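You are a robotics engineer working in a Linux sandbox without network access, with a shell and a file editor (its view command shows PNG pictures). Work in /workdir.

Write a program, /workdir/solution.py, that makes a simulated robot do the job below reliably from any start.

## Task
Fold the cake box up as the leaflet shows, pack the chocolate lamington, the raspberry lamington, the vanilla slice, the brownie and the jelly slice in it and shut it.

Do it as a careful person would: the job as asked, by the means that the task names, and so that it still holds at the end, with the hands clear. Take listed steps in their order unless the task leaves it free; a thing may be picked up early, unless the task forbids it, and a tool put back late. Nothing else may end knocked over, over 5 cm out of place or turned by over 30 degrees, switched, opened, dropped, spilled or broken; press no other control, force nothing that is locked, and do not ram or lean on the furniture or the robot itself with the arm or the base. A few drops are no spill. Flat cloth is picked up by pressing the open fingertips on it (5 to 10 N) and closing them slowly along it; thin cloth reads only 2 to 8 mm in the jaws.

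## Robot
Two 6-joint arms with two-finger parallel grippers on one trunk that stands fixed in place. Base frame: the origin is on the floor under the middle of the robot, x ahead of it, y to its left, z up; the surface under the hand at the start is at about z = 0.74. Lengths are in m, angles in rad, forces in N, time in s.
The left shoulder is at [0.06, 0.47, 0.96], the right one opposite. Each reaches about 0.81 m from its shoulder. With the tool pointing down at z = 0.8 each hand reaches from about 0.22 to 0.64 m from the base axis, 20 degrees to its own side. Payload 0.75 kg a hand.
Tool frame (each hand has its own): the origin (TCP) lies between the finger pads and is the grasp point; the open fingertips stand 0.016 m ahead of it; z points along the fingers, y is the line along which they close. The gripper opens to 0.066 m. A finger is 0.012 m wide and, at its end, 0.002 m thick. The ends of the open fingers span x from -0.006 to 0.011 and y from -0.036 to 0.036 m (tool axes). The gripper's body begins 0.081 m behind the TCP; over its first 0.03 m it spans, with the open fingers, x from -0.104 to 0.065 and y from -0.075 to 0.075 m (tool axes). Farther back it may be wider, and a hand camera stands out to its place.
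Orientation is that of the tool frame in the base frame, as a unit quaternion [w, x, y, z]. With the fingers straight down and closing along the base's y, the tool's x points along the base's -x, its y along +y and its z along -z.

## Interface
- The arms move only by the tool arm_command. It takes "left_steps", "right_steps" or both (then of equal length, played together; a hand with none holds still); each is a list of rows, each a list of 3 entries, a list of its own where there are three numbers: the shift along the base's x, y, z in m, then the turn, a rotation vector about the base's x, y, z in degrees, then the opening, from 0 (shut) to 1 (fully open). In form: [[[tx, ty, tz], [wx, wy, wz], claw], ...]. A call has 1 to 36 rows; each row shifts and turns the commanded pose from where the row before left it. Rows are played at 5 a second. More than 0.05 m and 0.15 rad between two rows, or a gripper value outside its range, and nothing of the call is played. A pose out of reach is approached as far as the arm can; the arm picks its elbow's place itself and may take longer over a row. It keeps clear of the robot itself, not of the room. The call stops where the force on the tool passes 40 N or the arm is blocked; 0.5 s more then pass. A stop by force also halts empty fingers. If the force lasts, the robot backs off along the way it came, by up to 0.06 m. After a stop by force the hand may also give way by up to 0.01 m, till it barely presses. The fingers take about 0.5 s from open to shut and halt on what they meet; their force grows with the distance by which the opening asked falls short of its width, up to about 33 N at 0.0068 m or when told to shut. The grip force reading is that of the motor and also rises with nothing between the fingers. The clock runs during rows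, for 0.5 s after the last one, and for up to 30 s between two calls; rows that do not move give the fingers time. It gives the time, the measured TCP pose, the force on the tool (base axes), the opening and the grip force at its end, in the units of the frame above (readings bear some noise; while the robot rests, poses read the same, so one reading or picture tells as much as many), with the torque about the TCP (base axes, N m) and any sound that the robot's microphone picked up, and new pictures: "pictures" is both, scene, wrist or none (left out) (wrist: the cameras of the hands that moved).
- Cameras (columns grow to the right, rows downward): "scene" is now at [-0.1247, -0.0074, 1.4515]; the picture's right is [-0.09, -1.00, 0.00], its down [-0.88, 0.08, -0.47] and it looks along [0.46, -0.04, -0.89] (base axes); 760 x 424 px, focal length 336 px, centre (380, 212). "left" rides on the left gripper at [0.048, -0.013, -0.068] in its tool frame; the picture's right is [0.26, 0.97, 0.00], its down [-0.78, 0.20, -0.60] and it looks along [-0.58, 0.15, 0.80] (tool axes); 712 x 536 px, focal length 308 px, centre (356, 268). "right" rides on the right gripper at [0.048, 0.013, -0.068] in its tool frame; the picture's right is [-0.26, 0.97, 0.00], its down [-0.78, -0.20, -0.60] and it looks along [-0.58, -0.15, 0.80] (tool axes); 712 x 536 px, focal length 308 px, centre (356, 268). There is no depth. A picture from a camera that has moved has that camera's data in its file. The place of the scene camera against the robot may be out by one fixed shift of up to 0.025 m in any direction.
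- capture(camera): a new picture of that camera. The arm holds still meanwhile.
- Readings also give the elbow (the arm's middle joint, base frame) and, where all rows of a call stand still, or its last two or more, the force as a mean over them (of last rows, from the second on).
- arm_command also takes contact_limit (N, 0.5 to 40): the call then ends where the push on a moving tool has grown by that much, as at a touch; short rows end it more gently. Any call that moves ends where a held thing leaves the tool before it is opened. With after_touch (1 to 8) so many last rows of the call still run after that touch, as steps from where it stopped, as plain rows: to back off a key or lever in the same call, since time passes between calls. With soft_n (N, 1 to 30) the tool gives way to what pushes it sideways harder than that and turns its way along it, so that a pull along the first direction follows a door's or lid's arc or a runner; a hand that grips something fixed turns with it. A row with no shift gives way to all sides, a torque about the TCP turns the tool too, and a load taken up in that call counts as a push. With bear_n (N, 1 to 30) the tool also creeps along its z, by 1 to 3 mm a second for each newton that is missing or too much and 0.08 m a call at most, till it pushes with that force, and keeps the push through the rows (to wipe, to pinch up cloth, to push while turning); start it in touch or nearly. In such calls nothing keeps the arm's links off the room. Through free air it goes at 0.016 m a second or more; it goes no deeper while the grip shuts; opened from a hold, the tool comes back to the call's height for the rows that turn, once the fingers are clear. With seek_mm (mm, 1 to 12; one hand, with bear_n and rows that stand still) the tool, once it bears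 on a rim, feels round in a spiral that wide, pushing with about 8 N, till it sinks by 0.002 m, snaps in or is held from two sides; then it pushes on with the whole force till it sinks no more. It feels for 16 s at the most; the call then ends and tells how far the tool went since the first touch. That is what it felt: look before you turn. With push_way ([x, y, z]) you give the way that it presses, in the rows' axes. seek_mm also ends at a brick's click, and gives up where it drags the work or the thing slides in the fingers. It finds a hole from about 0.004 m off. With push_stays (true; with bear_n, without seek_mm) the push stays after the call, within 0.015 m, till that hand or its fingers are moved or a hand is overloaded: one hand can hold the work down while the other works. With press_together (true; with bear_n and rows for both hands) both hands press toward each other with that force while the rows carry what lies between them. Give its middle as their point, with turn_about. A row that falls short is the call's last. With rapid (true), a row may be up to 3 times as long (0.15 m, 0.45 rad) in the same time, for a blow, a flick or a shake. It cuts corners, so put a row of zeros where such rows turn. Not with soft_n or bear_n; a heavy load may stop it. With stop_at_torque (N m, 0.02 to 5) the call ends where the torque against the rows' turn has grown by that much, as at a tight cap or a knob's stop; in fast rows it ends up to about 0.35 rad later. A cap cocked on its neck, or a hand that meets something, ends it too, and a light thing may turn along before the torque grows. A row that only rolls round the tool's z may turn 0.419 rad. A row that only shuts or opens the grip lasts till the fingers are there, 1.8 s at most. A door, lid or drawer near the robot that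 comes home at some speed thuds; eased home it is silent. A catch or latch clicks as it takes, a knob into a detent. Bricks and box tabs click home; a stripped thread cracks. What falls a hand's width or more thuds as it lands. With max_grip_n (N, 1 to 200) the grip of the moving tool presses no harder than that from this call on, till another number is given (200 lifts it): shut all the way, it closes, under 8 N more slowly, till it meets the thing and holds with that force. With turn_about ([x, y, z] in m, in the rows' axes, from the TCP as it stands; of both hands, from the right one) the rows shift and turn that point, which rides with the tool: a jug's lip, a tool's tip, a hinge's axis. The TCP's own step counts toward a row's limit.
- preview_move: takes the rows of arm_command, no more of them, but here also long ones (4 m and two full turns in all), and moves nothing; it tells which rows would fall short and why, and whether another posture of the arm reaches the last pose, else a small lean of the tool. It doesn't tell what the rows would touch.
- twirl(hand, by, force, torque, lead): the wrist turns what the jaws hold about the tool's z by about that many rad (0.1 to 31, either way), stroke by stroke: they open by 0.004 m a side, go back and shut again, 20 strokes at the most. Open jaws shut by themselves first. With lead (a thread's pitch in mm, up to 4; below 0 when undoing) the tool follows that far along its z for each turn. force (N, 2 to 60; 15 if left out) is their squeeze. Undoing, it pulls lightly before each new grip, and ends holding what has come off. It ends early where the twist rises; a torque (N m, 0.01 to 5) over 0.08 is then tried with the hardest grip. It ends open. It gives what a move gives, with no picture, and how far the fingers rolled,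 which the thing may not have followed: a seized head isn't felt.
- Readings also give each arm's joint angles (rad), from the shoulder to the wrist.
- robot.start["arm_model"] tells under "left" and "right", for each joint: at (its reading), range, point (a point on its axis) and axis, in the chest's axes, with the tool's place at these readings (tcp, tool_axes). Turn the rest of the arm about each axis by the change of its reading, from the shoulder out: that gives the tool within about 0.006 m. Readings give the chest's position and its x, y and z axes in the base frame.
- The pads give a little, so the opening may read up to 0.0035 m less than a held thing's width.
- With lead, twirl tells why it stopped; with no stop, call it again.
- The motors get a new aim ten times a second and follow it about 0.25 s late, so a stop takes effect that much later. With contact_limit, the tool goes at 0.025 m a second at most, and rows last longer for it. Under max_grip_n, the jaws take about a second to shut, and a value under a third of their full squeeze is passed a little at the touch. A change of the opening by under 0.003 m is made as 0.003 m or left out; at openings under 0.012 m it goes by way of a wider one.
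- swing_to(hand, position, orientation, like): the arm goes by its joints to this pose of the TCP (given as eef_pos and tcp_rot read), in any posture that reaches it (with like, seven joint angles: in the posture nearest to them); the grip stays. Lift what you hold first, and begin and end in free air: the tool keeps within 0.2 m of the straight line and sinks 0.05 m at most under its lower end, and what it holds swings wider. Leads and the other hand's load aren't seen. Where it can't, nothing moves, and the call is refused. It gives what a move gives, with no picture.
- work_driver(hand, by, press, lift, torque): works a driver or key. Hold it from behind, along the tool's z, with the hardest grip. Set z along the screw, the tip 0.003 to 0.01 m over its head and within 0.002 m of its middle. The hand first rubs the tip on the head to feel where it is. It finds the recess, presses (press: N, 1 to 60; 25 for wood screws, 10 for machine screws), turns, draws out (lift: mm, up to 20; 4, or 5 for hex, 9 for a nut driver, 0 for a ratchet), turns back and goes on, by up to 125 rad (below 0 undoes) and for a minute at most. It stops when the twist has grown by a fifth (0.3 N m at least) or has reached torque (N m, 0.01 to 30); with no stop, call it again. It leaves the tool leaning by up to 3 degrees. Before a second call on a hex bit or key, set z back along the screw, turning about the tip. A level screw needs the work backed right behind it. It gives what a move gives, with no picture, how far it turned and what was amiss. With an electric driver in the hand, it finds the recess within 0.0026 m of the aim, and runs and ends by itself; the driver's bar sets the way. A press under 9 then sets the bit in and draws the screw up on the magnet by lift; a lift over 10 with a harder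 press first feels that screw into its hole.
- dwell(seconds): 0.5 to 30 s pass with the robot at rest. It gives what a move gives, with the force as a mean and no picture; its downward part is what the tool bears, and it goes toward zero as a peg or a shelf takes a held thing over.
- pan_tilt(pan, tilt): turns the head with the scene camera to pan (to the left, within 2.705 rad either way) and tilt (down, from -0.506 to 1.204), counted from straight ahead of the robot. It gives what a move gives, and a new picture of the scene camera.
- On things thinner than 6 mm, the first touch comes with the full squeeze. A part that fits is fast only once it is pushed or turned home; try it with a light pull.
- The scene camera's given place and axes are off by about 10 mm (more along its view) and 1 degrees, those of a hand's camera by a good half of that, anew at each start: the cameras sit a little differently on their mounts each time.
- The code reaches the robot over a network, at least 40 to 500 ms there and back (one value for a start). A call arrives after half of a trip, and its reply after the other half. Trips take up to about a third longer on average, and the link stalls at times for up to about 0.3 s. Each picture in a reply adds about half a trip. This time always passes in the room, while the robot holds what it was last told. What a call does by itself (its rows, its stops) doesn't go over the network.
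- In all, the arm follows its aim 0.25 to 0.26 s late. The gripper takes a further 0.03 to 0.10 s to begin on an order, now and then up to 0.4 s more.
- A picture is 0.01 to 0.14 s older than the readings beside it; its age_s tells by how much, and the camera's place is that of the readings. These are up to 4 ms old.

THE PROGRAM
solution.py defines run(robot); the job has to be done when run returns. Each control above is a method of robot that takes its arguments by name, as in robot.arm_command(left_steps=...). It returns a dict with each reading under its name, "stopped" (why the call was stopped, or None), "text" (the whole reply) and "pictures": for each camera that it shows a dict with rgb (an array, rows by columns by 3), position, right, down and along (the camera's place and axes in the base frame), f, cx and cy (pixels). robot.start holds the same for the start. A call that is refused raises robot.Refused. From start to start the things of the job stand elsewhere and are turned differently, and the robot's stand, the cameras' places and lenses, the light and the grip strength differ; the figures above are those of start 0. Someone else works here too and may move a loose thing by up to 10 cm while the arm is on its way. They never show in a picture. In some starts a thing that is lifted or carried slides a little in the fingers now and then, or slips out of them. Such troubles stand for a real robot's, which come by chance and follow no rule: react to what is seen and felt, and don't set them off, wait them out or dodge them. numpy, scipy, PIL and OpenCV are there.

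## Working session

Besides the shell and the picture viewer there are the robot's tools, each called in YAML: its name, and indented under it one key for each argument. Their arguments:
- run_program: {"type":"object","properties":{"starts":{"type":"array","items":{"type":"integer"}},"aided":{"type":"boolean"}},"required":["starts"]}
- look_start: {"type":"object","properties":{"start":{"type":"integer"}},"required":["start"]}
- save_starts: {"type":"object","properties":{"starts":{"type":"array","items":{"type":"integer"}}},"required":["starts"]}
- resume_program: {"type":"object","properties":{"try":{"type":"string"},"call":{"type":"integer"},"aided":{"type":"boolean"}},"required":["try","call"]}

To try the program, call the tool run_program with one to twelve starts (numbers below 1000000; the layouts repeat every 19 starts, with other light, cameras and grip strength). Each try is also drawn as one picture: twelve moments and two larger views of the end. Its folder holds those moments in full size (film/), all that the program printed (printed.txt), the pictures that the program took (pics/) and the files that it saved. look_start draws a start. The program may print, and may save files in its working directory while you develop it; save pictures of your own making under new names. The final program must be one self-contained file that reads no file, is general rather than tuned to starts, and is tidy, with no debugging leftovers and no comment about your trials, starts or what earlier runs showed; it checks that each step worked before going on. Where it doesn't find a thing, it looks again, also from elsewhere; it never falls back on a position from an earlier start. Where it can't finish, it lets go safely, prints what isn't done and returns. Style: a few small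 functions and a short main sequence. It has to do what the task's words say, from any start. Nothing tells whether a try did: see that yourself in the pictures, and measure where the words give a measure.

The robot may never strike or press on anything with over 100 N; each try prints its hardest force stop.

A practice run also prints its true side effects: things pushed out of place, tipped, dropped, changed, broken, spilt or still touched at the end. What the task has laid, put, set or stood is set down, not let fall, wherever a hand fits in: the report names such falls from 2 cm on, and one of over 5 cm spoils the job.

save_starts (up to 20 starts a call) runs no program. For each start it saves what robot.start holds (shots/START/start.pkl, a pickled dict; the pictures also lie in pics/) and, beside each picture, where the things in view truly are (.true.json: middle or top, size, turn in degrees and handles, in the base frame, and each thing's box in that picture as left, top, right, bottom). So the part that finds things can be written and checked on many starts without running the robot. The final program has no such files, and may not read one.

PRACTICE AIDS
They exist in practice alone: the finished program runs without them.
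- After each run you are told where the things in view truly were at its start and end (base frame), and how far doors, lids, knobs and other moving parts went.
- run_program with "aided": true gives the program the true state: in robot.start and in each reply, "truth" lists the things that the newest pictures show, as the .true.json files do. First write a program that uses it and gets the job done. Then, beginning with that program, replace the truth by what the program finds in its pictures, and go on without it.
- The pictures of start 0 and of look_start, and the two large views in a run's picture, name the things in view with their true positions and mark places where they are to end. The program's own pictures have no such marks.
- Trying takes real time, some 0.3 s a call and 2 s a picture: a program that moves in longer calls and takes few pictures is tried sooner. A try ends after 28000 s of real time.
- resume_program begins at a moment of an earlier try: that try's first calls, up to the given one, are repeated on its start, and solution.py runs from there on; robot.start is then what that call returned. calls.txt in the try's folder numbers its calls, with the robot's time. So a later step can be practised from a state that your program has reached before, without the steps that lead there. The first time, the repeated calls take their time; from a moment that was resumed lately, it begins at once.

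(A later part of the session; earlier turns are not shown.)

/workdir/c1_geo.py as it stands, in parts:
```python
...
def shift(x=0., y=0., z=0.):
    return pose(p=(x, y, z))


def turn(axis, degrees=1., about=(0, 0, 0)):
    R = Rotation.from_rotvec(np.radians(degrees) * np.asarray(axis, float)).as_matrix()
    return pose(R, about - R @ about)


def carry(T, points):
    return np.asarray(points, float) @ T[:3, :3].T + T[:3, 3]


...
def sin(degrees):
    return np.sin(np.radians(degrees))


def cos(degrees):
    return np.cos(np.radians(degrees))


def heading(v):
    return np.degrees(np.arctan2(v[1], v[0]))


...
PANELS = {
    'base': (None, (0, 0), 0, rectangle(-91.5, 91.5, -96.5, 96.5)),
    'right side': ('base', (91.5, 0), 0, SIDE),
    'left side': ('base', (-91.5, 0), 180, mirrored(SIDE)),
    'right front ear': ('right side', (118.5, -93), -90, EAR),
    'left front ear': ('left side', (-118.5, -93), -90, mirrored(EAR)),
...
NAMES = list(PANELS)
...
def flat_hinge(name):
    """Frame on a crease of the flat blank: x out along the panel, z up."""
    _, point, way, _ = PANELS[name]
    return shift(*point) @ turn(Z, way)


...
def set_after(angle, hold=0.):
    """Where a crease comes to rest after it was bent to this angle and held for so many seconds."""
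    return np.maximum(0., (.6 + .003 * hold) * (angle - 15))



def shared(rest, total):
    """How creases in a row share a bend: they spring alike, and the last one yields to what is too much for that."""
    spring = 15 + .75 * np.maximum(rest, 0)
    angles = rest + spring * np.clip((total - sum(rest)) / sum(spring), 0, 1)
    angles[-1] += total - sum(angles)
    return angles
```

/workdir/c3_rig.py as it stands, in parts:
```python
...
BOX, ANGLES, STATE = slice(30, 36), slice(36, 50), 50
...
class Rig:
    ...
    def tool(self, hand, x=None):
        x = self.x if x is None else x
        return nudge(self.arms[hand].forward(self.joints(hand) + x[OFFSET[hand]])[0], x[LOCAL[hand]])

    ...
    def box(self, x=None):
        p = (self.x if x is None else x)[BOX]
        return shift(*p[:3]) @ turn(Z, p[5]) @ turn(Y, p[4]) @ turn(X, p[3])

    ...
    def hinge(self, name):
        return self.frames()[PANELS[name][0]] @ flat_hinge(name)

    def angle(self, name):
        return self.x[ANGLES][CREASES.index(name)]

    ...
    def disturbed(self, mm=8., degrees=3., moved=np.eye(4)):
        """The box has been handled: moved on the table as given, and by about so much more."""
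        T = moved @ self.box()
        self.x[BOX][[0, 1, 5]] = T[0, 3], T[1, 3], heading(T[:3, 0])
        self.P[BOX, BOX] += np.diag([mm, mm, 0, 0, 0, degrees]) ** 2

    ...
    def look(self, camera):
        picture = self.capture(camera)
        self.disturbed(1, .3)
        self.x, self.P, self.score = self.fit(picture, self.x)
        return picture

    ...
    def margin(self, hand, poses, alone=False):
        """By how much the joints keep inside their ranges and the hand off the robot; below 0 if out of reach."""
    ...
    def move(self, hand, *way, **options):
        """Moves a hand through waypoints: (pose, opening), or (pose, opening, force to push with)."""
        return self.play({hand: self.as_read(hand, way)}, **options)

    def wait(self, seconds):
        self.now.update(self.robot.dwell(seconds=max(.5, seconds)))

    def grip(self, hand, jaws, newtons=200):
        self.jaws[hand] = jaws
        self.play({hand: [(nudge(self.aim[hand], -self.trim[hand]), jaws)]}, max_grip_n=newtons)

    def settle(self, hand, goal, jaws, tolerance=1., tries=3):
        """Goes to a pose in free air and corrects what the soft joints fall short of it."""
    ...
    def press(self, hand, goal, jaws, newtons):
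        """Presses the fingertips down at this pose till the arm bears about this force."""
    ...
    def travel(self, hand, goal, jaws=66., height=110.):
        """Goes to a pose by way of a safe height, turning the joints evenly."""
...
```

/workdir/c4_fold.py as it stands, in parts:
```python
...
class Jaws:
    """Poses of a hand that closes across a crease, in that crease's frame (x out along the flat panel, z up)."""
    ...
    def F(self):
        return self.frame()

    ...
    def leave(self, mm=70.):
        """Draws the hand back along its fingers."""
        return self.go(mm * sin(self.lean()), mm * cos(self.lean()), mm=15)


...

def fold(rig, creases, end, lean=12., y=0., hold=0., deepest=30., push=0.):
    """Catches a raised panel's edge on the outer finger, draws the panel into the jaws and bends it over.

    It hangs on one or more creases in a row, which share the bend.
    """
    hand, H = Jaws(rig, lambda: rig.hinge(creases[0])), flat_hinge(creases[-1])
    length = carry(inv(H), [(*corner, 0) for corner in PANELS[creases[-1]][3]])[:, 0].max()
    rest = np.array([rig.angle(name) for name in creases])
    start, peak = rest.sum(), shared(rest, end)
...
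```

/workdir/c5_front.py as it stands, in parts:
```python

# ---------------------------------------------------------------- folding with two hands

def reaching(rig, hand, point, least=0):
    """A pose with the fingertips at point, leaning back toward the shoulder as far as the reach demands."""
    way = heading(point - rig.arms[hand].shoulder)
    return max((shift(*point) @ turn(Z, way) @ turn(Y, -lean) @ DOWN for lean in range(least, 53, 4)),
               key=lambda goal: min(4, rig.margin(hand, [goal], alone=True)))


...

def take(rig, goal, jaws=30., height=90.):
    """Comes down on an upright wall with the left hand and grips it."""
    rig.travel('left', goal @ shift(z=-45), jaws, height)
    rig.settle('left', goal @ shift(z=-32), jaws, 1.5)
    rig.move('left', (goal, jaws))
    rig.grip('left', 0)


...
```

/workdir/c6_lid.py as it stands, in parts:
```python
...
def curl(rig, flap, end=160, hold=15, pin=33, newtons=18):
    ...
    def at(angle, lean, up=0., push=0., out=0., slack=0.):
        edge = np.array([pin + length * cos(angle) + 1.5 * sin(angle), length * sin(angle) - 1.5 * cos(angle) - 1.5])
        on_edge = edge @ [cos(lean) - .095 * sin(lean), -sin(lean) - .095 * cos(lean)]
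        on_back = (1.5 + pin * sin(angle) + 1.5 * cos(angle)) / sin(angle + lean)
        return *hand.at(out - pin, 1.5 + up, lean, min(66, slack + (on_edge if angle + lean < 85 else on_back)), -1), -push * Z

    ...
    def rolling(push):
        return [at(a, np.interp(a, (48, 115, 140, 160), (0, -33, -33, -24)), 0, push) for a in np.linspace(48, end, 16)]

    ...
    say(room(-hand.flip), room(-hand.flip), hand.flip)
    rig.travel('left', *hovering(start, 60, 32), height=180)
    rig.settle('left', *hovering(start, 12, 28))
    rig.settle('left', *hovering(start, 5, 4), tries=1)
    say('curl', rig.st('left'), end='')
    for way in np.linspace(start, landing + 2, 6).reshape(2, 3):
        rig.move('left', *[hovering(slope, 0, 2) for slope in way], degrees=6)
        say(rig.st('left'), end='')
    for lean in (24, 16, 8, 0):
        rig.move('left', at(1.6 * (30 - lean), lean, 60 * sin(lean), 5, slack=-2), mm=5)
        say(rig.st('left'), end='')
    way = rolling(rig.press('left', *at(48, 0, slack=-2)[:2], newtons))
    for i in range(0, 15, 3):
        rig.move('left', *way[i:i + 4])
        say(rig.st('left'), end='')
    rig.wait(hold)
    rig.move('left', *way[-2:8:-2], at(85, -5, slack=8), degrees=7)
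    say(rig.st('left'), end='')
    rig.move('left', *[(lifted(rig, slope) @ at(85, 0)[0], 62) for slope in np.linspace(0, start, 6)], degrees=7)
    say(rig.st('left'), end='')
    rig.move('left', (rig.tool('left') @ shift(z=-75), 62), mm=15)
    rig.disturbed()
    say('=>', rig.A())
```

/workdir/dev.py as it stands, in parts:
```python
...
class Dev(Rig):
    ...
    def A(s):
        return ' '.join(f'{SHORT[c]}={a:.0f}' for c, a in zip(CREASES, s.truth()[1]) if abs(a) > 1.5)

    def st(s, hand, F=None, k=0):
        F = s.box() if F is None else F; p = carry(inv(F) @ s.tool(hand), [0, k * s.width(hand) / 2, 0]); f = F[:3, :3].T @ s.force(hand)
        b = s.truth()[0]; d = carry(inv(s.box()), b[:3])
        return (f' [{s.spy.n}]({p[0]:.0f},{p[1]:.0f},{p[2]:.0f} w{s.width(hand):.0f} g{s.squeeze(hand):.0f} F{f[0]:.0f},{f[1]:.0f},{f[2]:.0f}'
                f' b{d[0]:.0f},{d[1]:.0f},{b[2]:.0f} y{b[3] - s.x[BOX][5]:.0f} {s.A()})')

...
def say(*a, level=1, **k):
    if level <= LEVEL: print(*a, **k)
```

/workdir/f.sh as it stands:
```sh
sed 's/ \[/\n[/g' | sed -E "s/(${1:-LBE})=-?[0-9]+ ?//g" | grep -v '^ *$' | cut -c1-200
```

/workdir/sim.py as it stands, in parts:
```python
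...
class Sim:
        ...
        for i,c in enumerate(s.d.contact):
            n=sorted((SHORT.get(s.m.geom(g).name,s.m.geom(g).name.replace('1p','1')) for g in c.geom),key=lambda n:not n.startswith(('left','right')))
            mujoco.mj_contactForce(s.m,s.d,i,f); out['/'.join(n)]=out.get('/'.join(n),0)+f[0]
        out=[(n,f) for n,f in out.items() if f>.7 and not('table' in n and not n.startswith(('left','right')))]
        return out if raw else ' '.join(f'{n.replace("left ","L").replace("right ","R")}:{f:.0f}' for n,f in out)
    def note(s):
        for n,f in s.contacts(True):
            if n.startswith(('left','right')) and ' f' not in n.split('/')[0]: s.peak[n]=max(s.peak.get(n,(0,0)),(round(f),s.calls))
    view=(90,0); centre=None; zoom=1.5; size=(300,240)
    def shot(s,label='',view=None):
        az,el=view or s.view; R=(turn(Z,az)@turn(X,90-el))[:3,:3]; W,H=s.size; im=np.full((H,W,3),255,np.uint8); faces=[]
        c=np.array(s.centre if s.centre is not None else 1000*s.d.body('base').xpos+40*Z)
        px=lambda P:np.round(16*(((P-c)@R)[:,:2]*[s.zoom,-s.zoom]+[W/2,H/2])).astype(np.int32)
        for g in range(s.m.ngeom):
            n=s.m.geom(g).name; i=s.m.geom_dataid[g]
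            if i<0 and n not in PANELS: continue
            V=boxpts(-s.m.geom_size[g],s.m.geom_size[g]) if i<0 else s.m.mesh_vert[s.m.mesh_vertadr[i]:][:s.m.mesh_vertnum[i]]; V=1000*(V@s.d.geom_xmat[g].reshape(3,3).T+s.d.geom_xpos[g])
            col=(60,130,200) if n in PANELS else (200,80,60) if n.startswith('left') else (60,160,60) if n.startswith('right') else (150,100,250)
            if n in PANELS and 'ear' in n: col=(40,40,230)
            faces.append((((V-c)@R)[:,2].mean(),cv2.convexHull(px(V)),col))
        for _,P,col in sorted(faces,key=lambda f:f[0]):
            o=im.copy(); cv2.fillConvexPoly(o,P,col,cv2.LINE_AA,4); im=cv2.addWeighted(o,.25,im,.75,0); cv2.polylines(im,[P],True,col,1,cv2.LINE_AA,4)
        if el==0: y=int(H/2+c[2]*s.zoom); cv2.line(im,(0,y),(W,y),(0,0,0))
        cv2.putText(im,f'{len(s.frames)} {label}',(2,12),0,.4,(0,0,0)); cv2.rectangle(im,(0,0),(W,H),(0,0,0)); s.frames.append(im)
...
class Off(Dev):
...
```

View /workdir/a.png

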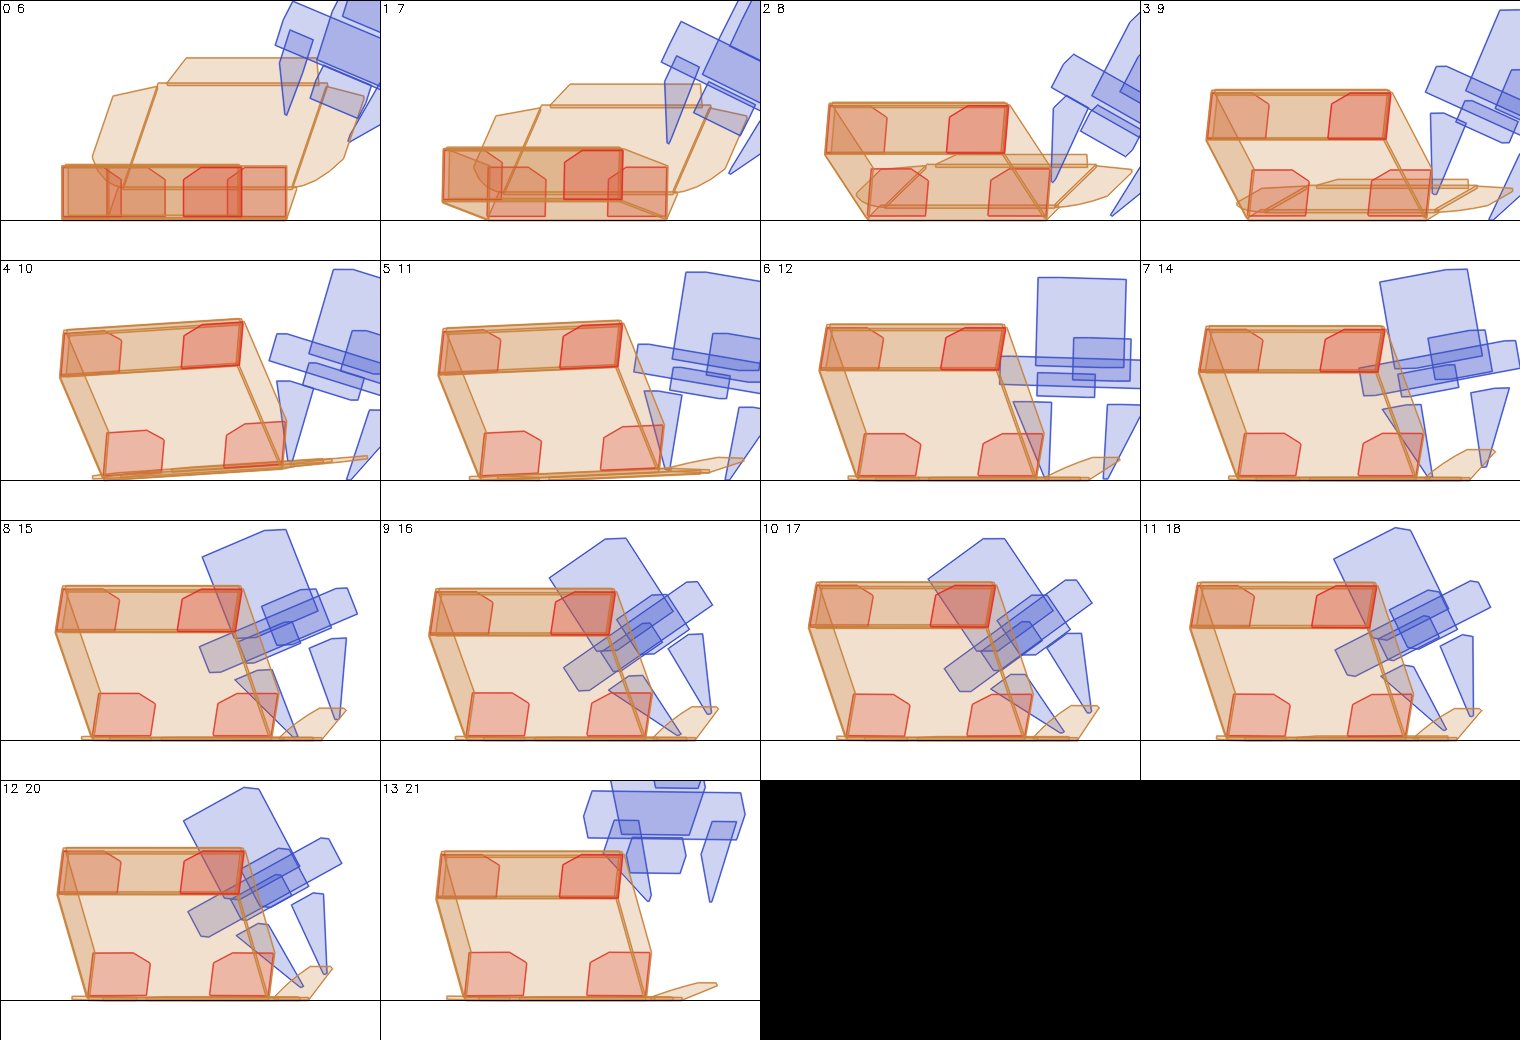

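```bash
cd /workdir; python3 - <<'EOF'
s=open('c6_lid.py').read()
a=s.index("    for lean in (24, 16"); b=s.index("    rig.wait(hold)")
s=s[:a]+'''    for lean in (24, 16, 8, 2):
        rig.move('left', (at(0, lean, 66 * sin(lean) - 2)[0] @ shift(), 66, -4 * Z) if 0 else (hand.at(-pin, 66 * sin(lean) - 1, lean, 66, -1)[0], 66, -4 * Z), mm=5)
        say(rig.st('left'), end='')
    way = rolling(rig.press('left', hand.at(-pin, 1.5, -1, 66, -1)[0], 66, newtons))
    say(rig.st('left'), end='')
    rig.grip('left', 0, 7)
    say(rig.st('left'), end='')
    for i in range(0, 15, 3):
        rig.move('left', *[(T, jaws * (i > 6), push) for T, jaws, push in way[i:i + 4]], max_grip_n=9 if i <= 6 else 25)
        say(rig.st('left'), end='')
'''+s[b:]
s=s.replace("np.interp(a, (48, 115, 140, 160), (0, -33, -33, -24)), 0, push) for a in np.linspace(48, end, 16)]","np.interp(a, (40, 66, 90, 120, 140, 160), (-1, -14, -23, -31, -32, -24)), 0, push) for a in np.linspace(40, end, 16)]")
open('c6_lid.py','w').write(s)
EOF
python3 t8.py 'right lid wing' '(370,330,-15)' | sh f.sh 'RS|LS|RFE|LFE|FW|WT|IW|RBE|LBE'
```

```text
  CLICK
-26.00212101297089 13.54923216563617 -1
curl 
[6](87,228,95 w66 g0 F18,2,-4 b-1,1,-0 y1 BW=35 | )
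[7](84,245,64 w66 g0 F-18,-4,5 b-1,1,9 y1 BW=34 | )
[8](83,257,23 w66 g0 F-19,-6,5 b-1,7,33 y1 BW=33 | )
[9](83,259,15 w66 g1 F18,7,-0 b-2,9,39 y1 BW=33 | Lf-1/table:4)
[10](81,259,10 w66 g1 F13,6,0 b-3,12,47 y1 BW=33 | Lf-1/table:5 Lf-1/RW:1)
[11](80,259,6 w66 g0 F11,5,1 b-7,14,54 y2 BW=33 LID=-2 RW=8 | Lf-1/table:6 Lf+1/LID:3 Lf-1/RW:3)
[12](80,259,2 w66 g1 F10,5,2 b-6,15,52 y2 BW=33 LID=-2 RW=18 LW=2 | Lf-1/table:6 WT/RFE:1 Lf+1/LID:5 Lf-1/RW:5)
[13](80,259,2 w67 g3 F13,5,20 b-6,16,54 y2 BW=34 RW=20 LW=2 | WT/RFE:1 Lf+1/LID:28 Lf-1/RW:6)
[14](80,259,2 w67 g7 F12,5,20 b-6,16,54 y1 BW=34 RW=20 LW=2 | Lf+1/LID:26 Lf-1/RW:10)
[15](78,258,10 w63 g9 F10,5,16 b-6,15,54 y1 BW=34 RW=44 LW=2 | WT/RFE:1 Lf+1/LID:18 Lf-1/RW:11)
[16](75,256,13 w48 g9 F6,3,16 b-13,12,54 y2 BW=34 RW=43 | WT/RFE:1 WT/LFE:1 Lf-1/RW:5)
[17](73,255,14 w39 g9 F11,5,13 b-17,10,56 y3 BW=35 RW=41 | WT/RFE:1 WT/LFE:1 Lf+1/LID:7 Lf+1/RW:5 Lf-1/RW:14)
[18](74,253,15 w37 g25 F5,1,30 b-17,8,54 y3 BW=34 RW=45 | WT/RFE:1 WT/LFE:1 Lf+1/RW:25 Lf-1/RW:33)
[19](76,254,14 w33 g25 F-3,-5,30 b-16,8,52 y4 BW=33 FL=2 RW=39 LW=2 | WT/LFE:2 Lf+1/RW:28 Lf-1/RW:32)
[21](80,262,7 w46 g1 F-10,-5,9 b-16,16,55 y4 BW=35 RW=19 | WT/RFE:2 WT/LFE:1 Lf+1/RW:3)
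[22](71,221,103 w62 g0 F12,1,-5 b-16,12,51 y5 BW=32 RW=22 | WT/RFE:2 WT/LFE:1)=> BW=32 RW=22
{}
```

```bash
cd /workdir; python3 - <<'EOF'
s=open('t8.py').read()
s=s.replace("    sim.view=(0,0) if 'wing' in sys.argv[1] else (90,0); sim.zoom=1.; sim.centre=(385,500,90); sim.size=(380,260)\n","    F=rig.box()@flat_hinge(sys.argv[1]); sim.view=(heading(F[:3,0]),0); sim.zoom=2.4; sim.centre=F[:3,3]+40*Z; sim.size=(380,240); sim.hide=NAMES[:10]\n")
open('t8.py','w').write(s)
s=open('sim.py').read()
s=s.replace("            if i<0 and n not in PANELS: continue\n","            if i<0 and n not in PANELS or n in s.hide: continue\n").replace("view=(90,0); centre=None","hide=(); view=(90,0); centre=None")
open('sim.py','w').write(s)
EOF
python3 t8.py 'right lid wing' '(370,330,-15)' >/dev/null
```

```text
(no output)
```

View /workdir/a.png

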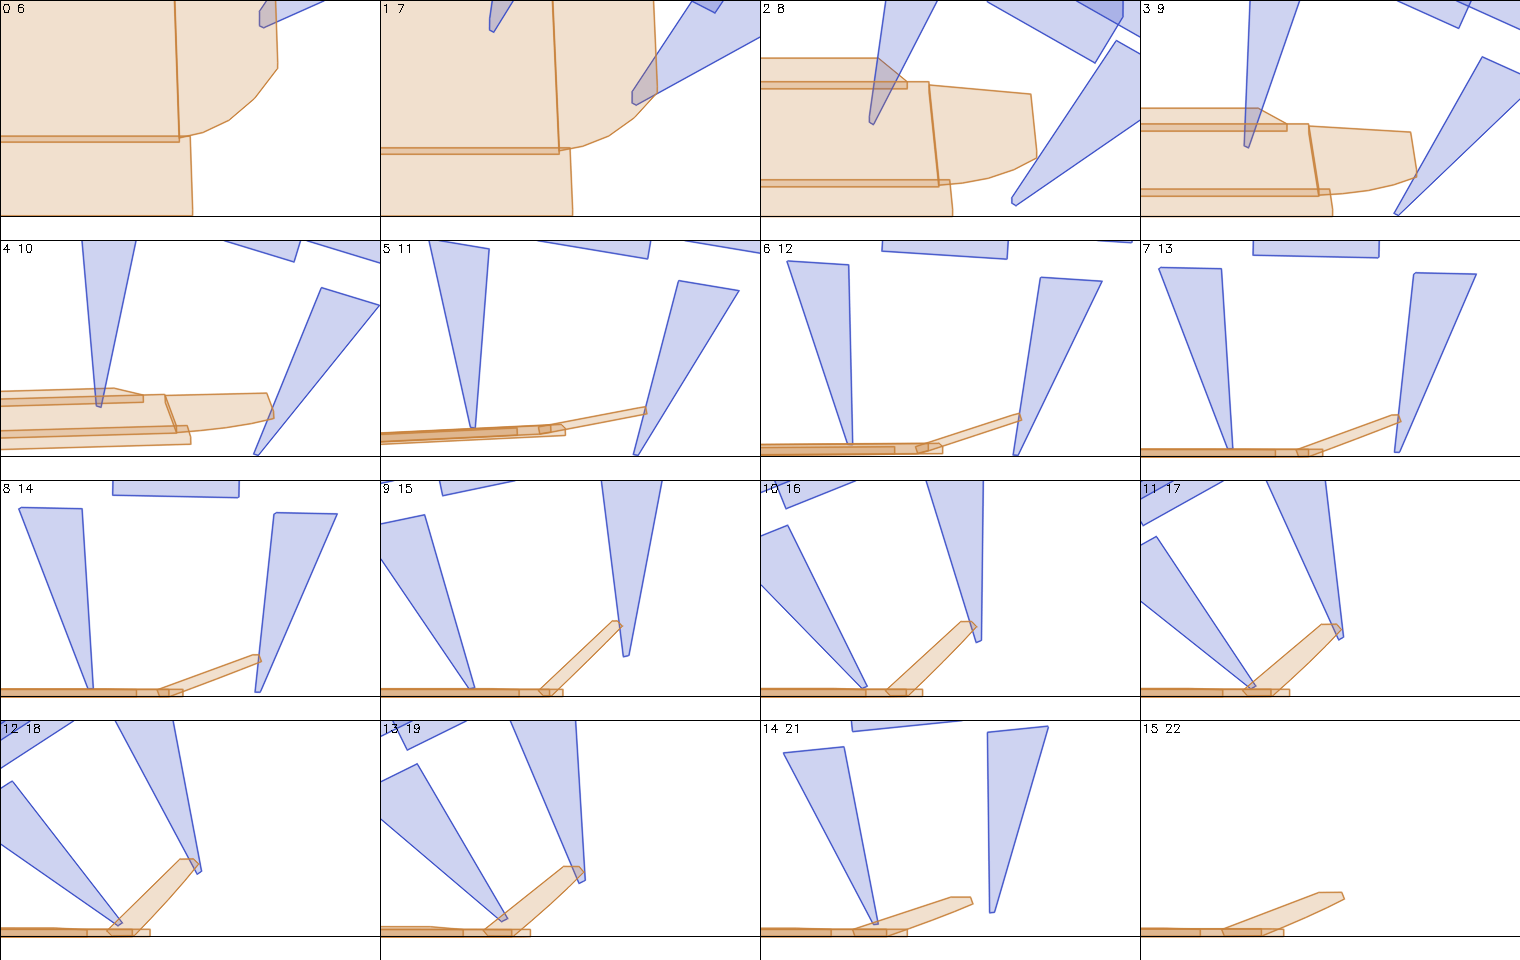

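```bash
cd /workdir; python3 - <<'EOF'
s=open('c4_fold.py').read()
a=s.index("def fold(rig")
s=s[:a]+'''def forked(hand, length, depth, angle, lean=None, jaws=0., out=0., back=0.):
    """Waypoint at which a panel at this angle has its edge so deep on the outer finger, and the jaws shut on it."""
    lean = min(12, 87 - angle) if lean is None else lean
    up, across, normal = (np.array([sin(a), cos(a)]) for a in (lean, lean + 90, -angle))
    edge = length * np.array([cos(angle), sin(angle)]) - 1.5 * normal
    tip = edge + (back - depth) * up + (out - .095 * depth) * across
    width = (3 + (edge - tip) @ normal) / sin(angle + lean)
    return hand.at(*tip, lean, jaws or width, 1)[0], jaws


def fork(rig, hand, length, depth, start, end, hold):
    """Draws a panel whose edge lies on the outer finger into the jaws, bends it over and lets it come back."""
    rig.move('left', *[forked(hand, length, depth, a) for a in np.linspace(start, end, 18)], degrees=6, max_grip_n=200)
    say(rig.st('left', hand.F, hand.flip), end='')
    rig.wait(hold)
    rest = set_after(end - 4, hold)
    rig.move('left', *[forked(hand, length, depth, a, 87 - a) for a in np.linspace(end, rest, 10)[1:]], degrees=7)
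    say(rig.st('left', hand.F, hand.flip), end='')
    return rest


def fold_side(rig, side, end=144, hold=30):
    """Catches the edge of a side that stands a little off the table, and folds it."""
    hand, start = Jaws(rig, lambda: rig.hinge(side)), rig.angle(side)
    depth = min(30, (53 * sin(start) - .5) / cos(12))
    jaws = min(66, depth / np.tan(np.radians(start + 12)) + 26)
    rig.travel('left', *forked(hand, 53, depth, start, 12, jaws, 8, depth + 25), height=50)
    rig.look('left')
    rig.settle('left', *forked(hand, 53, depth, start, 12, jaws, 6, depth + 8))
    rig.settle('left', *forked(hand, 53, depth, start, 12, jaws, 5, 2), tries=1)
    rig.settle('left', *forked(hand, 53, depth, start, 12, jaws), tries=1)
    say(f'fold d{depth:.0f}', rig.st('left', hand.F, hand.flip), end='')
    rig.move('left', forked(hand, 53, depth, start, 12, jaws - 20), forked(hand, 53, depth, start), mm=3)
    say(rig.st('left', hand.F, hand.flip), end='')
    fork(rig, hand, 53, depth, start, end, hold)
    rig.grip('left', 36)
    hand.leave(depth + 30)
    rig.disturbed()
    say('=>', rig.A())
'''
open('c4_fold.py','w').write(s)
s=open('c1_geo.py').read()
s=s[:s.index("\n\ndef shared")].rstrip()+'\n'
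open('c1_geo.py','w').write(s)
s=open('c5_front.py').read()
s=s[:s.index("def reaching")].replace('folding with two hands','the front and the back')+s[s.index("def take("):]
open('c5_front.py','w').write(s)
EOF
cat > c6_lid.py <<'EOF'


# ---------------------------------------------------------------- the lid

def lifted(rig, degrees):
    """The motion that swings the lid up from the table about the back wall's foot."""
    F = rig.hinge('back wall')
    return turn(F[:3, 1], -degrees, F[:3, 3])


def rolled(hand, length, angle, push=0., slack=0., pin=33):
    """Waypoint at which the inner fingertip pins the lid down and the outer finger holds a flap at this angle."""
    lean = np.interp(angle, (70, 120, 140, 160), (-8, -31, -32, -24))
    edge = np.array([pin + length * cos(angle) + 1.5 * sin(angle), length * sin(angle) - 1.5 * cos(angle) - 1.5])
    on_edge = edge @ [cos(lean) - .095 * sin(lean), -sin(lean) - .095 * cos(lean)]
    on_back = (1.5 + pin * sin(angle) + 1.5 * cos(angle)) / sin(angle + lean)
    return *hand.at(-pin, 1.5, lean, slack + (on_edge if angle + lean < 85 else on_back), -1), -push * Z


def fold_flap(rig, flap, end=160, hold=15, newtons=20):
    """Folds a wing or the flap of the raised lid.

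    With the outer finger under its edge, the inner fingertip takes the lid down to the table, where it is folded.
    """
    flat = rig.box() @ shift(z=1.5) @ flat_hinge(flap)
    hand, start = Jaws(rig, lambda: flat), rig.angle('back wall') + rig.angle('lid')
    length = 44 if flap == 'lid flap' else 42

    def hovering(slope, up=0., out=0.):
        return lifted(rig, slope) @ hand.at(length - 75 + out, 1.5 + up, 35, 66, -1)[0], 66

    def room(flip):
        hand.flip = flip
        way = [hovering(start, 50, 30), hovering(start), hovering(landing)]
        return rig.margin('left', [w[0] for w in way + [forked(hand, length, 28, a) for a in range(45, 126, 8)]])

    landing = np.degrees(38 / (PANELS[flap][1][1] - 96.5 - 31 * (flap == 'lid flap')))
    hand.flip = max((1, -1), key=room)
    say(room(-hand.flip), room(-hand.flip), hand.flip)
    rig.travel('left', *hovering(start, 60, 34), height=180)
    rig.settle('left', *hovering(start, 12, 30))
    rig.settle('left', *hovering(start, 5, 4), tries=1)
    say('curl', rig.st('left'), end='')
    rig.move('left', *[hovering(slope) for slope in np.linspace(start, landing, 6)], degrees=6)
    say(rig.st('left'), end='')
    for lean, jaws in ((35, 56), (30, 46), (22, 38), (12, 32)):
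        rig.move('left', (*hand.at(length - 21, -1, lean, jaws, 1), -4 * Z), mm=4)
        say(rig.st('left'), end='')
    rest = fork(rig, hand, length, 28, 45, 126, 0)
    rig.move('left', rolled(hand, length, rest, slack=5), mm=5)
    say(rig.st('left'), end='')
    push = rig.press('left', *rolled(hand, length, rest, slack=5)[:2], newtons)
    say(rig.st('left'), end='')
    way = [rolled(hand, length, a, push) for a in np.linspace(rest, end, 13)]
    for i in range(0, 12, 3):
        rig.move('left', *way[i:i + 4])
        say(rig.st('left'), end='')
    rig.wait(hold)
    rig.move('left', *way[-2:4:-2], rolled(hand, length, 80, slack=5), degrees=7)
    say(rig.st('left'), end='')
    rig.move('left', *[(lifted(rig, slope) @ hand.at(-33, 1.5, 0, 62, -1)[0], 62) for slope in np.linspace(0, start, 6)], degrees=7)
    say(rig.st('left'), end='')
    rig.move('left', (rig.tool('left') @ shift(z=-75), 62), mm=15)
    rig.disturbed()
    say('=>', rig.A())
EOF
sed -i 's/curl(rig/fold_flap(rig/' t8.py
python3 t8.py 'right lid wing' '(370,330,-15)' | sh f.sh 'RS|LS|RFE|LFE|FW|WT|IW|RBE|LBE'
```

```text
  CLICK
-47.35824903525935 9.597388257739574 -1
curl 
[7](85,229,93 w66 g0 F20,2,-4 b-1,0,-0 y1 BW=34 | )
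[8](81,256,21 w66 g0 F-23,-7,7 b-1,6,32 y1 BW=33 | Lf-1/table:1)
[9](85,260,17 w56 g2 F-29,-11,12 b-1,8,35 y1 BW=33 | Lf-1/table:7)
[10](86,259,13 w46 g1 F23,9,-1 b-3,10,45 y1 BW=34 RW=3 | Lf-1/table:5 Lf+1/LID:1 Lf-1/RW:1)
[11](86,258,8 w38 g2 F17,7,0 b-10,12,56 y1 BW=33 LID=-2 RW=11 | Lf-1/table:5 WT/LFE:1 Lf+1/LID:3 Lf-1/RW:4)
[12](87,258,4 w32 g2 F13,6,1 b-10,12,53 y1 BW=33 LID=-2 RW=28 LW=2 | Lf-1/table:5 WT/RFE:1 WT/LFE:1 Lf+1/LID:4 Lf-1/RW:5)
[13](-6,-3,13 w3 g33 F-1,-0,13 b-14,18,56 y-3 BW=35 RW=123 | WT/RFE:1 WT/LFE:1 Lf+1/RW:32 Lf-1/RW:34)
[15](8,1,12 w2 g33 F-10,-4,7 b3,14,53 y0 BW=34 RW=67 | WT/RFE:1 WT/LFE:1 Lf+1/RW:34 Lf-1/RW:33)
[16](83,256,7 w59 g0 F10,5,-4 b4,14,53 y0 BW=33 RW=65 | WT/RFE:1 WT/LFE:1 Lf+1/LID:2)
[17](82,256,7 w59 g3 F-5,-3,31 b4,16,55 y0 BW=35 RW=65 | WT/RFE:1 WT/LFE:1 Lf+1/LID:25)
[18](74,256,9 w43 g1 F10,5,17 b4,16,55 y0 BW=35 RW=93 | WT/RFE:1 WT/LFE:1 Lf+1/LID:23 Lf-1/RW:2)
[19](68,255,11 w32 g4 F6,4,19 b4,16,55 y0 BW=35 RW=118 | WT/RFE:1 WT/LFE:1 Lf+1/LID:19 Lf-1/RW:8)
[20](65,256,11 w25 g4 F-2,-1,32 b4,17,55 y0 BW=35 RW=137 | WT/RFE:1 WT/LFE:1 Lf+1/LID:16 Lf-1/RW:10)
[21](63,256,7 w17 g3 F-10,-6,32 b4,17,56 y0 BW=35 RW=158 | WT/RFE:1 WT/LFE:2 Lf+1/LID:15 Lf-1/RW:11)
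[23](82,257,9 w51 g1 F-10,-6,9 b5,14,52 y-0 BW=32 RW=94 | WT/LFE:1 Lf+1/LID:3)
[24](85,220,103 w62 g0 F12,1,-5 b6,14,50 y-0 BW=31 RW=94 | WT/RFE:1 WT/LFE:2)=> BW=31 RW=94
{}
```

View /workdir/a.png

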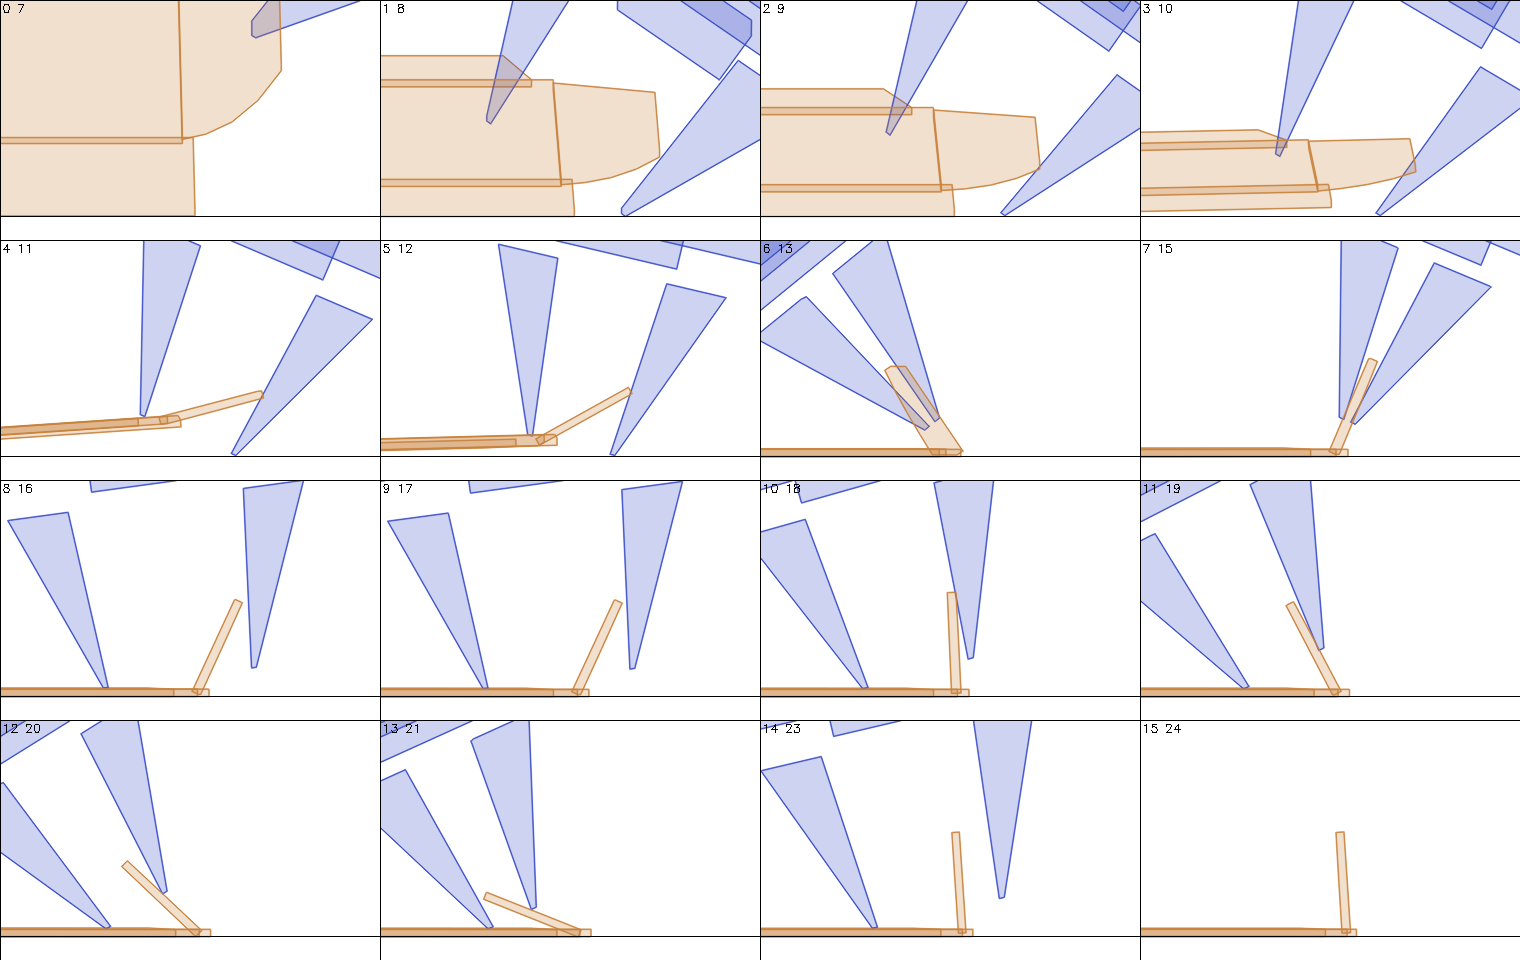

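```bash
cd /workdir; python3 - <<'EOF'
s=open('c1_geo.py').read()
s=s.replace("    R = Rotation.from_rotvec(np.radians(degrees) * np.asarray(axis, float)).as_matrix()\n","    R = cv2.Rodrigues(np.radians(degrees) * np.asarray(axis, float))[0]\n")
open('c1_geo.py','w').write(s)
s=open('c6_lid.py').read()
a=s.index("    rig.move('left', *[(lifted(rig, slope) @ hand.at(-33"); b=s.index("    rig.disturbed()")
s=s[:a]+'''    grasp = hand.at(0, 18, 0)[0]
    rig.move('left', (grasp, 24), (grasp, 0), max_grip_n=15)
    rig.move('left', *[(lifted(rig, slope) @ grasp, 0) for slope in np.linspace(0, start, 6)], degrees=7)
    say(rig.st('left'), end='')
    rig.grip('left', 40)
    rig.move('left', (rig.tool('left') @ shift(z=-70), 40), mm=15)
'''+s[b:]
open('c6_lid.py','w').write(s)
EOF
cat > t9.py <<'EOF'
exec(open('sim.py').read())
DONE=dict(RS=88,LS=88,RFE=90,LFE=90,FW=90,WT=90,IW=90,RBE=90,LBE=90,BW=47)
sim=Sim((380,300,0),DONE); rig=Off(sim)
import time;t=time.time()
for flap in ('right lid wing','left lid wing','lid flap'):
  print(flap)
  for y in (230,330):
   for yaw in (-25,-12,0,12,25):
    row=[]
    for x in (340,370,400,430,460):
        rig.x[BOX][[0,1,5]]=x,y,yaw
        flat = rig.box() @ shift(z=1.5) @ flat_hinge(flap); hand=Jaws(rig,lambda:flat); length=42
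        def hovering(slope, up=0., out=0.): return lifted(rig, slope) @ hand.at(length - 75 + out, 1.5 + up, 35, 66, -1)[0], 66
        r=[]
        for hand.flip in (1,-1):
            r.append(rig.margin('left',[w[0] for w in [hovering(35,60,34),hovering(35),hovering(13),hand.at(21,0,22)]+[forked(hand,42,28,a) for a in range(45,127,8)]],alone=True))
        row.append('%4.0f%4.0f'%tuple(r))
    print(y,'%3d'%yaw,' |'.join(row))
print(time.time()-t, rig.arms['left'].range)
EOF
python3 t9.py
```

```text
  CLICK
right lid wing
230 -25  -53   5 | -40  -6 | -25 -14 | -22 -22 | -72 -71
230 -12  -80  10 | -74   1 | -64  -7 | -95 -95 | -27 -24
230   0   14  14 |   8   8 |  -2  -1 |  -8  -7 |-101-101
230  12   18  18 |  11 -92 |  -6   7 |  -2  -1 | -10 -82
230  25  -20-101 |  10 -96 |  14 -91 |   9 -85 |   1 -79
330 -25  -42  11 | -33   2 | -23 -11 | -13 -13 | -68 -67
330 -12  -61  17 | -53  11 | -42   1 | -91 -90 | -17 -18
330   0  -79  20 | -74  15 | -68   8 | -60  -3 | -97 -96
330  12  -91  18 | -89  16 |  12  12 |   4   4 | -86  -6
330  25  -20 -20 |  10  10 |   1  16 |  11  11 |   3   4
left lid wing
230 -25  -81 -32 | -79 -18 | -78 -18 | -76 -18 | -75 -18
230 -12 -268-192 |-267-192 |-266-192 |-266-192 | -85 -12
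230   0 -273-187 | -95 -71 | -98 -41 |-101 -12 |-105 -14
230  12 -120-120 |-106 -90 | -98 -60 | -92 -30 |-141 -37
230  25 -148-148 |-118-118 |-105 -88 | -94 -58 | -84 -28
330 -25  -72 -32 | -71 -25 | -69 -25 | -68 -24 | -66 -24
330 -12  -79 -72 | -78 -42 | -77 -20 | -77 -19 | -76 -19
330   0 -264-198 |-264-196 |-264-195 |-264-194 |-264-194
330  12 -269-193 |-270-191 |-270-190 |-101 -30 |-105 -23
330  25 -342-148 |-120-118 |-115 -88 | -98 -58 | -95 -28
lid flap
230 -25   24 -46 |  20 -40 |  14 -35 |   7 -29 | -10 -24
230 -12   35 -58 |  31 -52 |  27 -47 |  23 -42 |  18 -37
230   0   43 -68 |  40 -63 |  37 -58 |  34 -53 |  31 -49
230  12   22 -66 |  37 -61 |  43 -57 |  40 -53 |  37 -48
230  25  -58-110 | -28 -80 |   2 -67 |  32 -61 |  39 -55
330 -25   18 -43 |  12 -36 |   4 -29 | -73 -75 | -10 -66
330 -12   28 -54 |  24 -48 |  20 -42 |  15 -36 |   9 -31
330   0   35 -64 |  33 -58 |  30 -52 |  27 -47 |  23 -43
330  12   22 -74 |  41 -68 |  39 -63 |  36 -58 |  34 -54
330  25  -58-110 | -28 -80 |   2 -73 |  32 -69 |  41 -55
9.3065185546875 [[-175.  175.]
 [-104.   70.]
 [   2.  178.]
 [-175.  175.]
 [-105.  126.]
 [-175.  175.]]
```

```bash
cd /workdir; python3 - <<'EOF'
s=open('t9.py').read()
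s=s.replace("return lifted(rig, slope) @ hand.at(length - 75 + out, 1.5 + up, 35, 66, -1)[0], 66","T=hand.at(length - 75 + out, 1.5 + up, 35, 66, -1)[0]; pin=carry(flat,(length-75+out,0,1.5+up)); return shift(*carry(lifted(rig, slope),pin)-pin) @ T, 66")
s=s.replace("('right lid wing','left lid wing','lid flap')","('right lid wing','left lid wing')").replace("(-25,-12,0,12,25)","(-35,-25,-12,0,12,25)").replace("(230,330)","(200,280,360)").replace("hand.at(21,0,22)","hand.at(21,0,28),hand.at(21,0,20)")
open('t9.py','w').write(s)
EOF
python3 t9.py
```

```text
  CLICK
right lid wing
200 -35  -92 -91 | -20 -21 | -77 -28 | -68 -36 | -59 -43
200 -25 -102-102 | -96 -95 | -25 -21 | -80 -80 | -72 -71
200 -12   11  12 | -81  -2 | -73  -9 | -95 -95 | -31 -27
200   0   22  22 |  15  16 |   7   7 |  -5-107 |-101-101
200  12   20 -93 |  22 -90 |  20 -86 |  14 -82 |   2 -76
200  25  -20-101 |  10 -94 |  25 -88 |  27 -82 |  22 -76
280 -35  -92 -90 | -23 -13 | -76 -75 | -68 -66 | -58 -56
280 -25  -48   4 | -36 -11 | -24 -16 | -24 -78 | -71 -70
280 -12  -71  15 | -63   6 | -52  -5 | -94 -93 | -23 -24
280   0  -87  20 | -85  16 | -81   8 |-106-106 | -68 -99
280  12   22  22 |  25  25 |  19  19 |  13  13 |   1   1
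280  25  -20 -20 |  10  10 |  17 -93 |  22 -89 |  19 -85
360 -35  -31  -5 | -80 -11 | -15 -17 | -63 -61 | -53 -51
360 -25  -39   5 | -30 -17 | -21 -13 | -74 -22 | -66 -64
360 -12  -55  13 | -47   6 | -95 -10 | -26 -15 | -23 -80
360   0  -73  20 | -67  15 | -60   6 | -51  -5 | -94 -93
360  12  -87  26 | -85  22 | -82  16 | -80   9 |-106-106
360  25  -20 -20 |  10  10 |  25  25 |  20  20 |  14  14
left lid wing
200 -35   23 -61 |  19 -53 |  13 -43 |   7 -34 |  -6 -24
200 -25    1 -79 |  24 -72 |  20 -64 |  15 -55 |   9 -43
200 -12  -90 -56 | -26 -26 | -89   4 | -88 -10 | -88 -10
200   0 -101-101 |-135 -71 |-104 -41 |-100 -12 | -99  -9
200  12 -136-136 |-118-106 |-107 -76 | -99 -46 | -92 -16
200  25 -164-164 |-134-134 |-104-104 | -95 -74 | -88 -44
280 -35   25 -53 |  20 -46 |  15 -39 |   8 -32 |  -2 -24
280 -25    1 -67 |  25 -60 |  21 -53 |  16 -45 |   9 -36
280 -12  -56 -88 | -26 -82 |   4 -76 |  24 -70 |  19 -63
280   0 -101-101 | -89 -71 | -89 -41 | -89 -11 | -89 -10
280  12 -136-136 |-274-106 |-128 -76 | -97 -46 |-101 -16
280  25 -180-164 |-158-134 |-131-104 |-115 -74 |-104 -44
360 -35   24 -46 |  19 -41 |  14 -35 |   7 -29 |  -4 -23
360 -25    1 -55 |  24 -49 |  19 -43 |  14 -37 |   7 -30
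360 -12  -56 -70 | -26 -66 |   4 -60 |  21 -54 |  17 -47
360   0 -101-101 | -71 -84 | -41 -80 | -11 -75 |  19 -70
360  12 -136-136 |-106-106 | -88 -76 | -88 -46 | -89 -16
360  25 -164-164 |-272-134 |-273-104 |-132 -74 |-117 -44
12.377645254135132 [[-175.  175.]
 [-104.   70.]
 [   2.  178.]
 [-175.  175.]
 [-105.  126.]
 [-175.  175.]]
```

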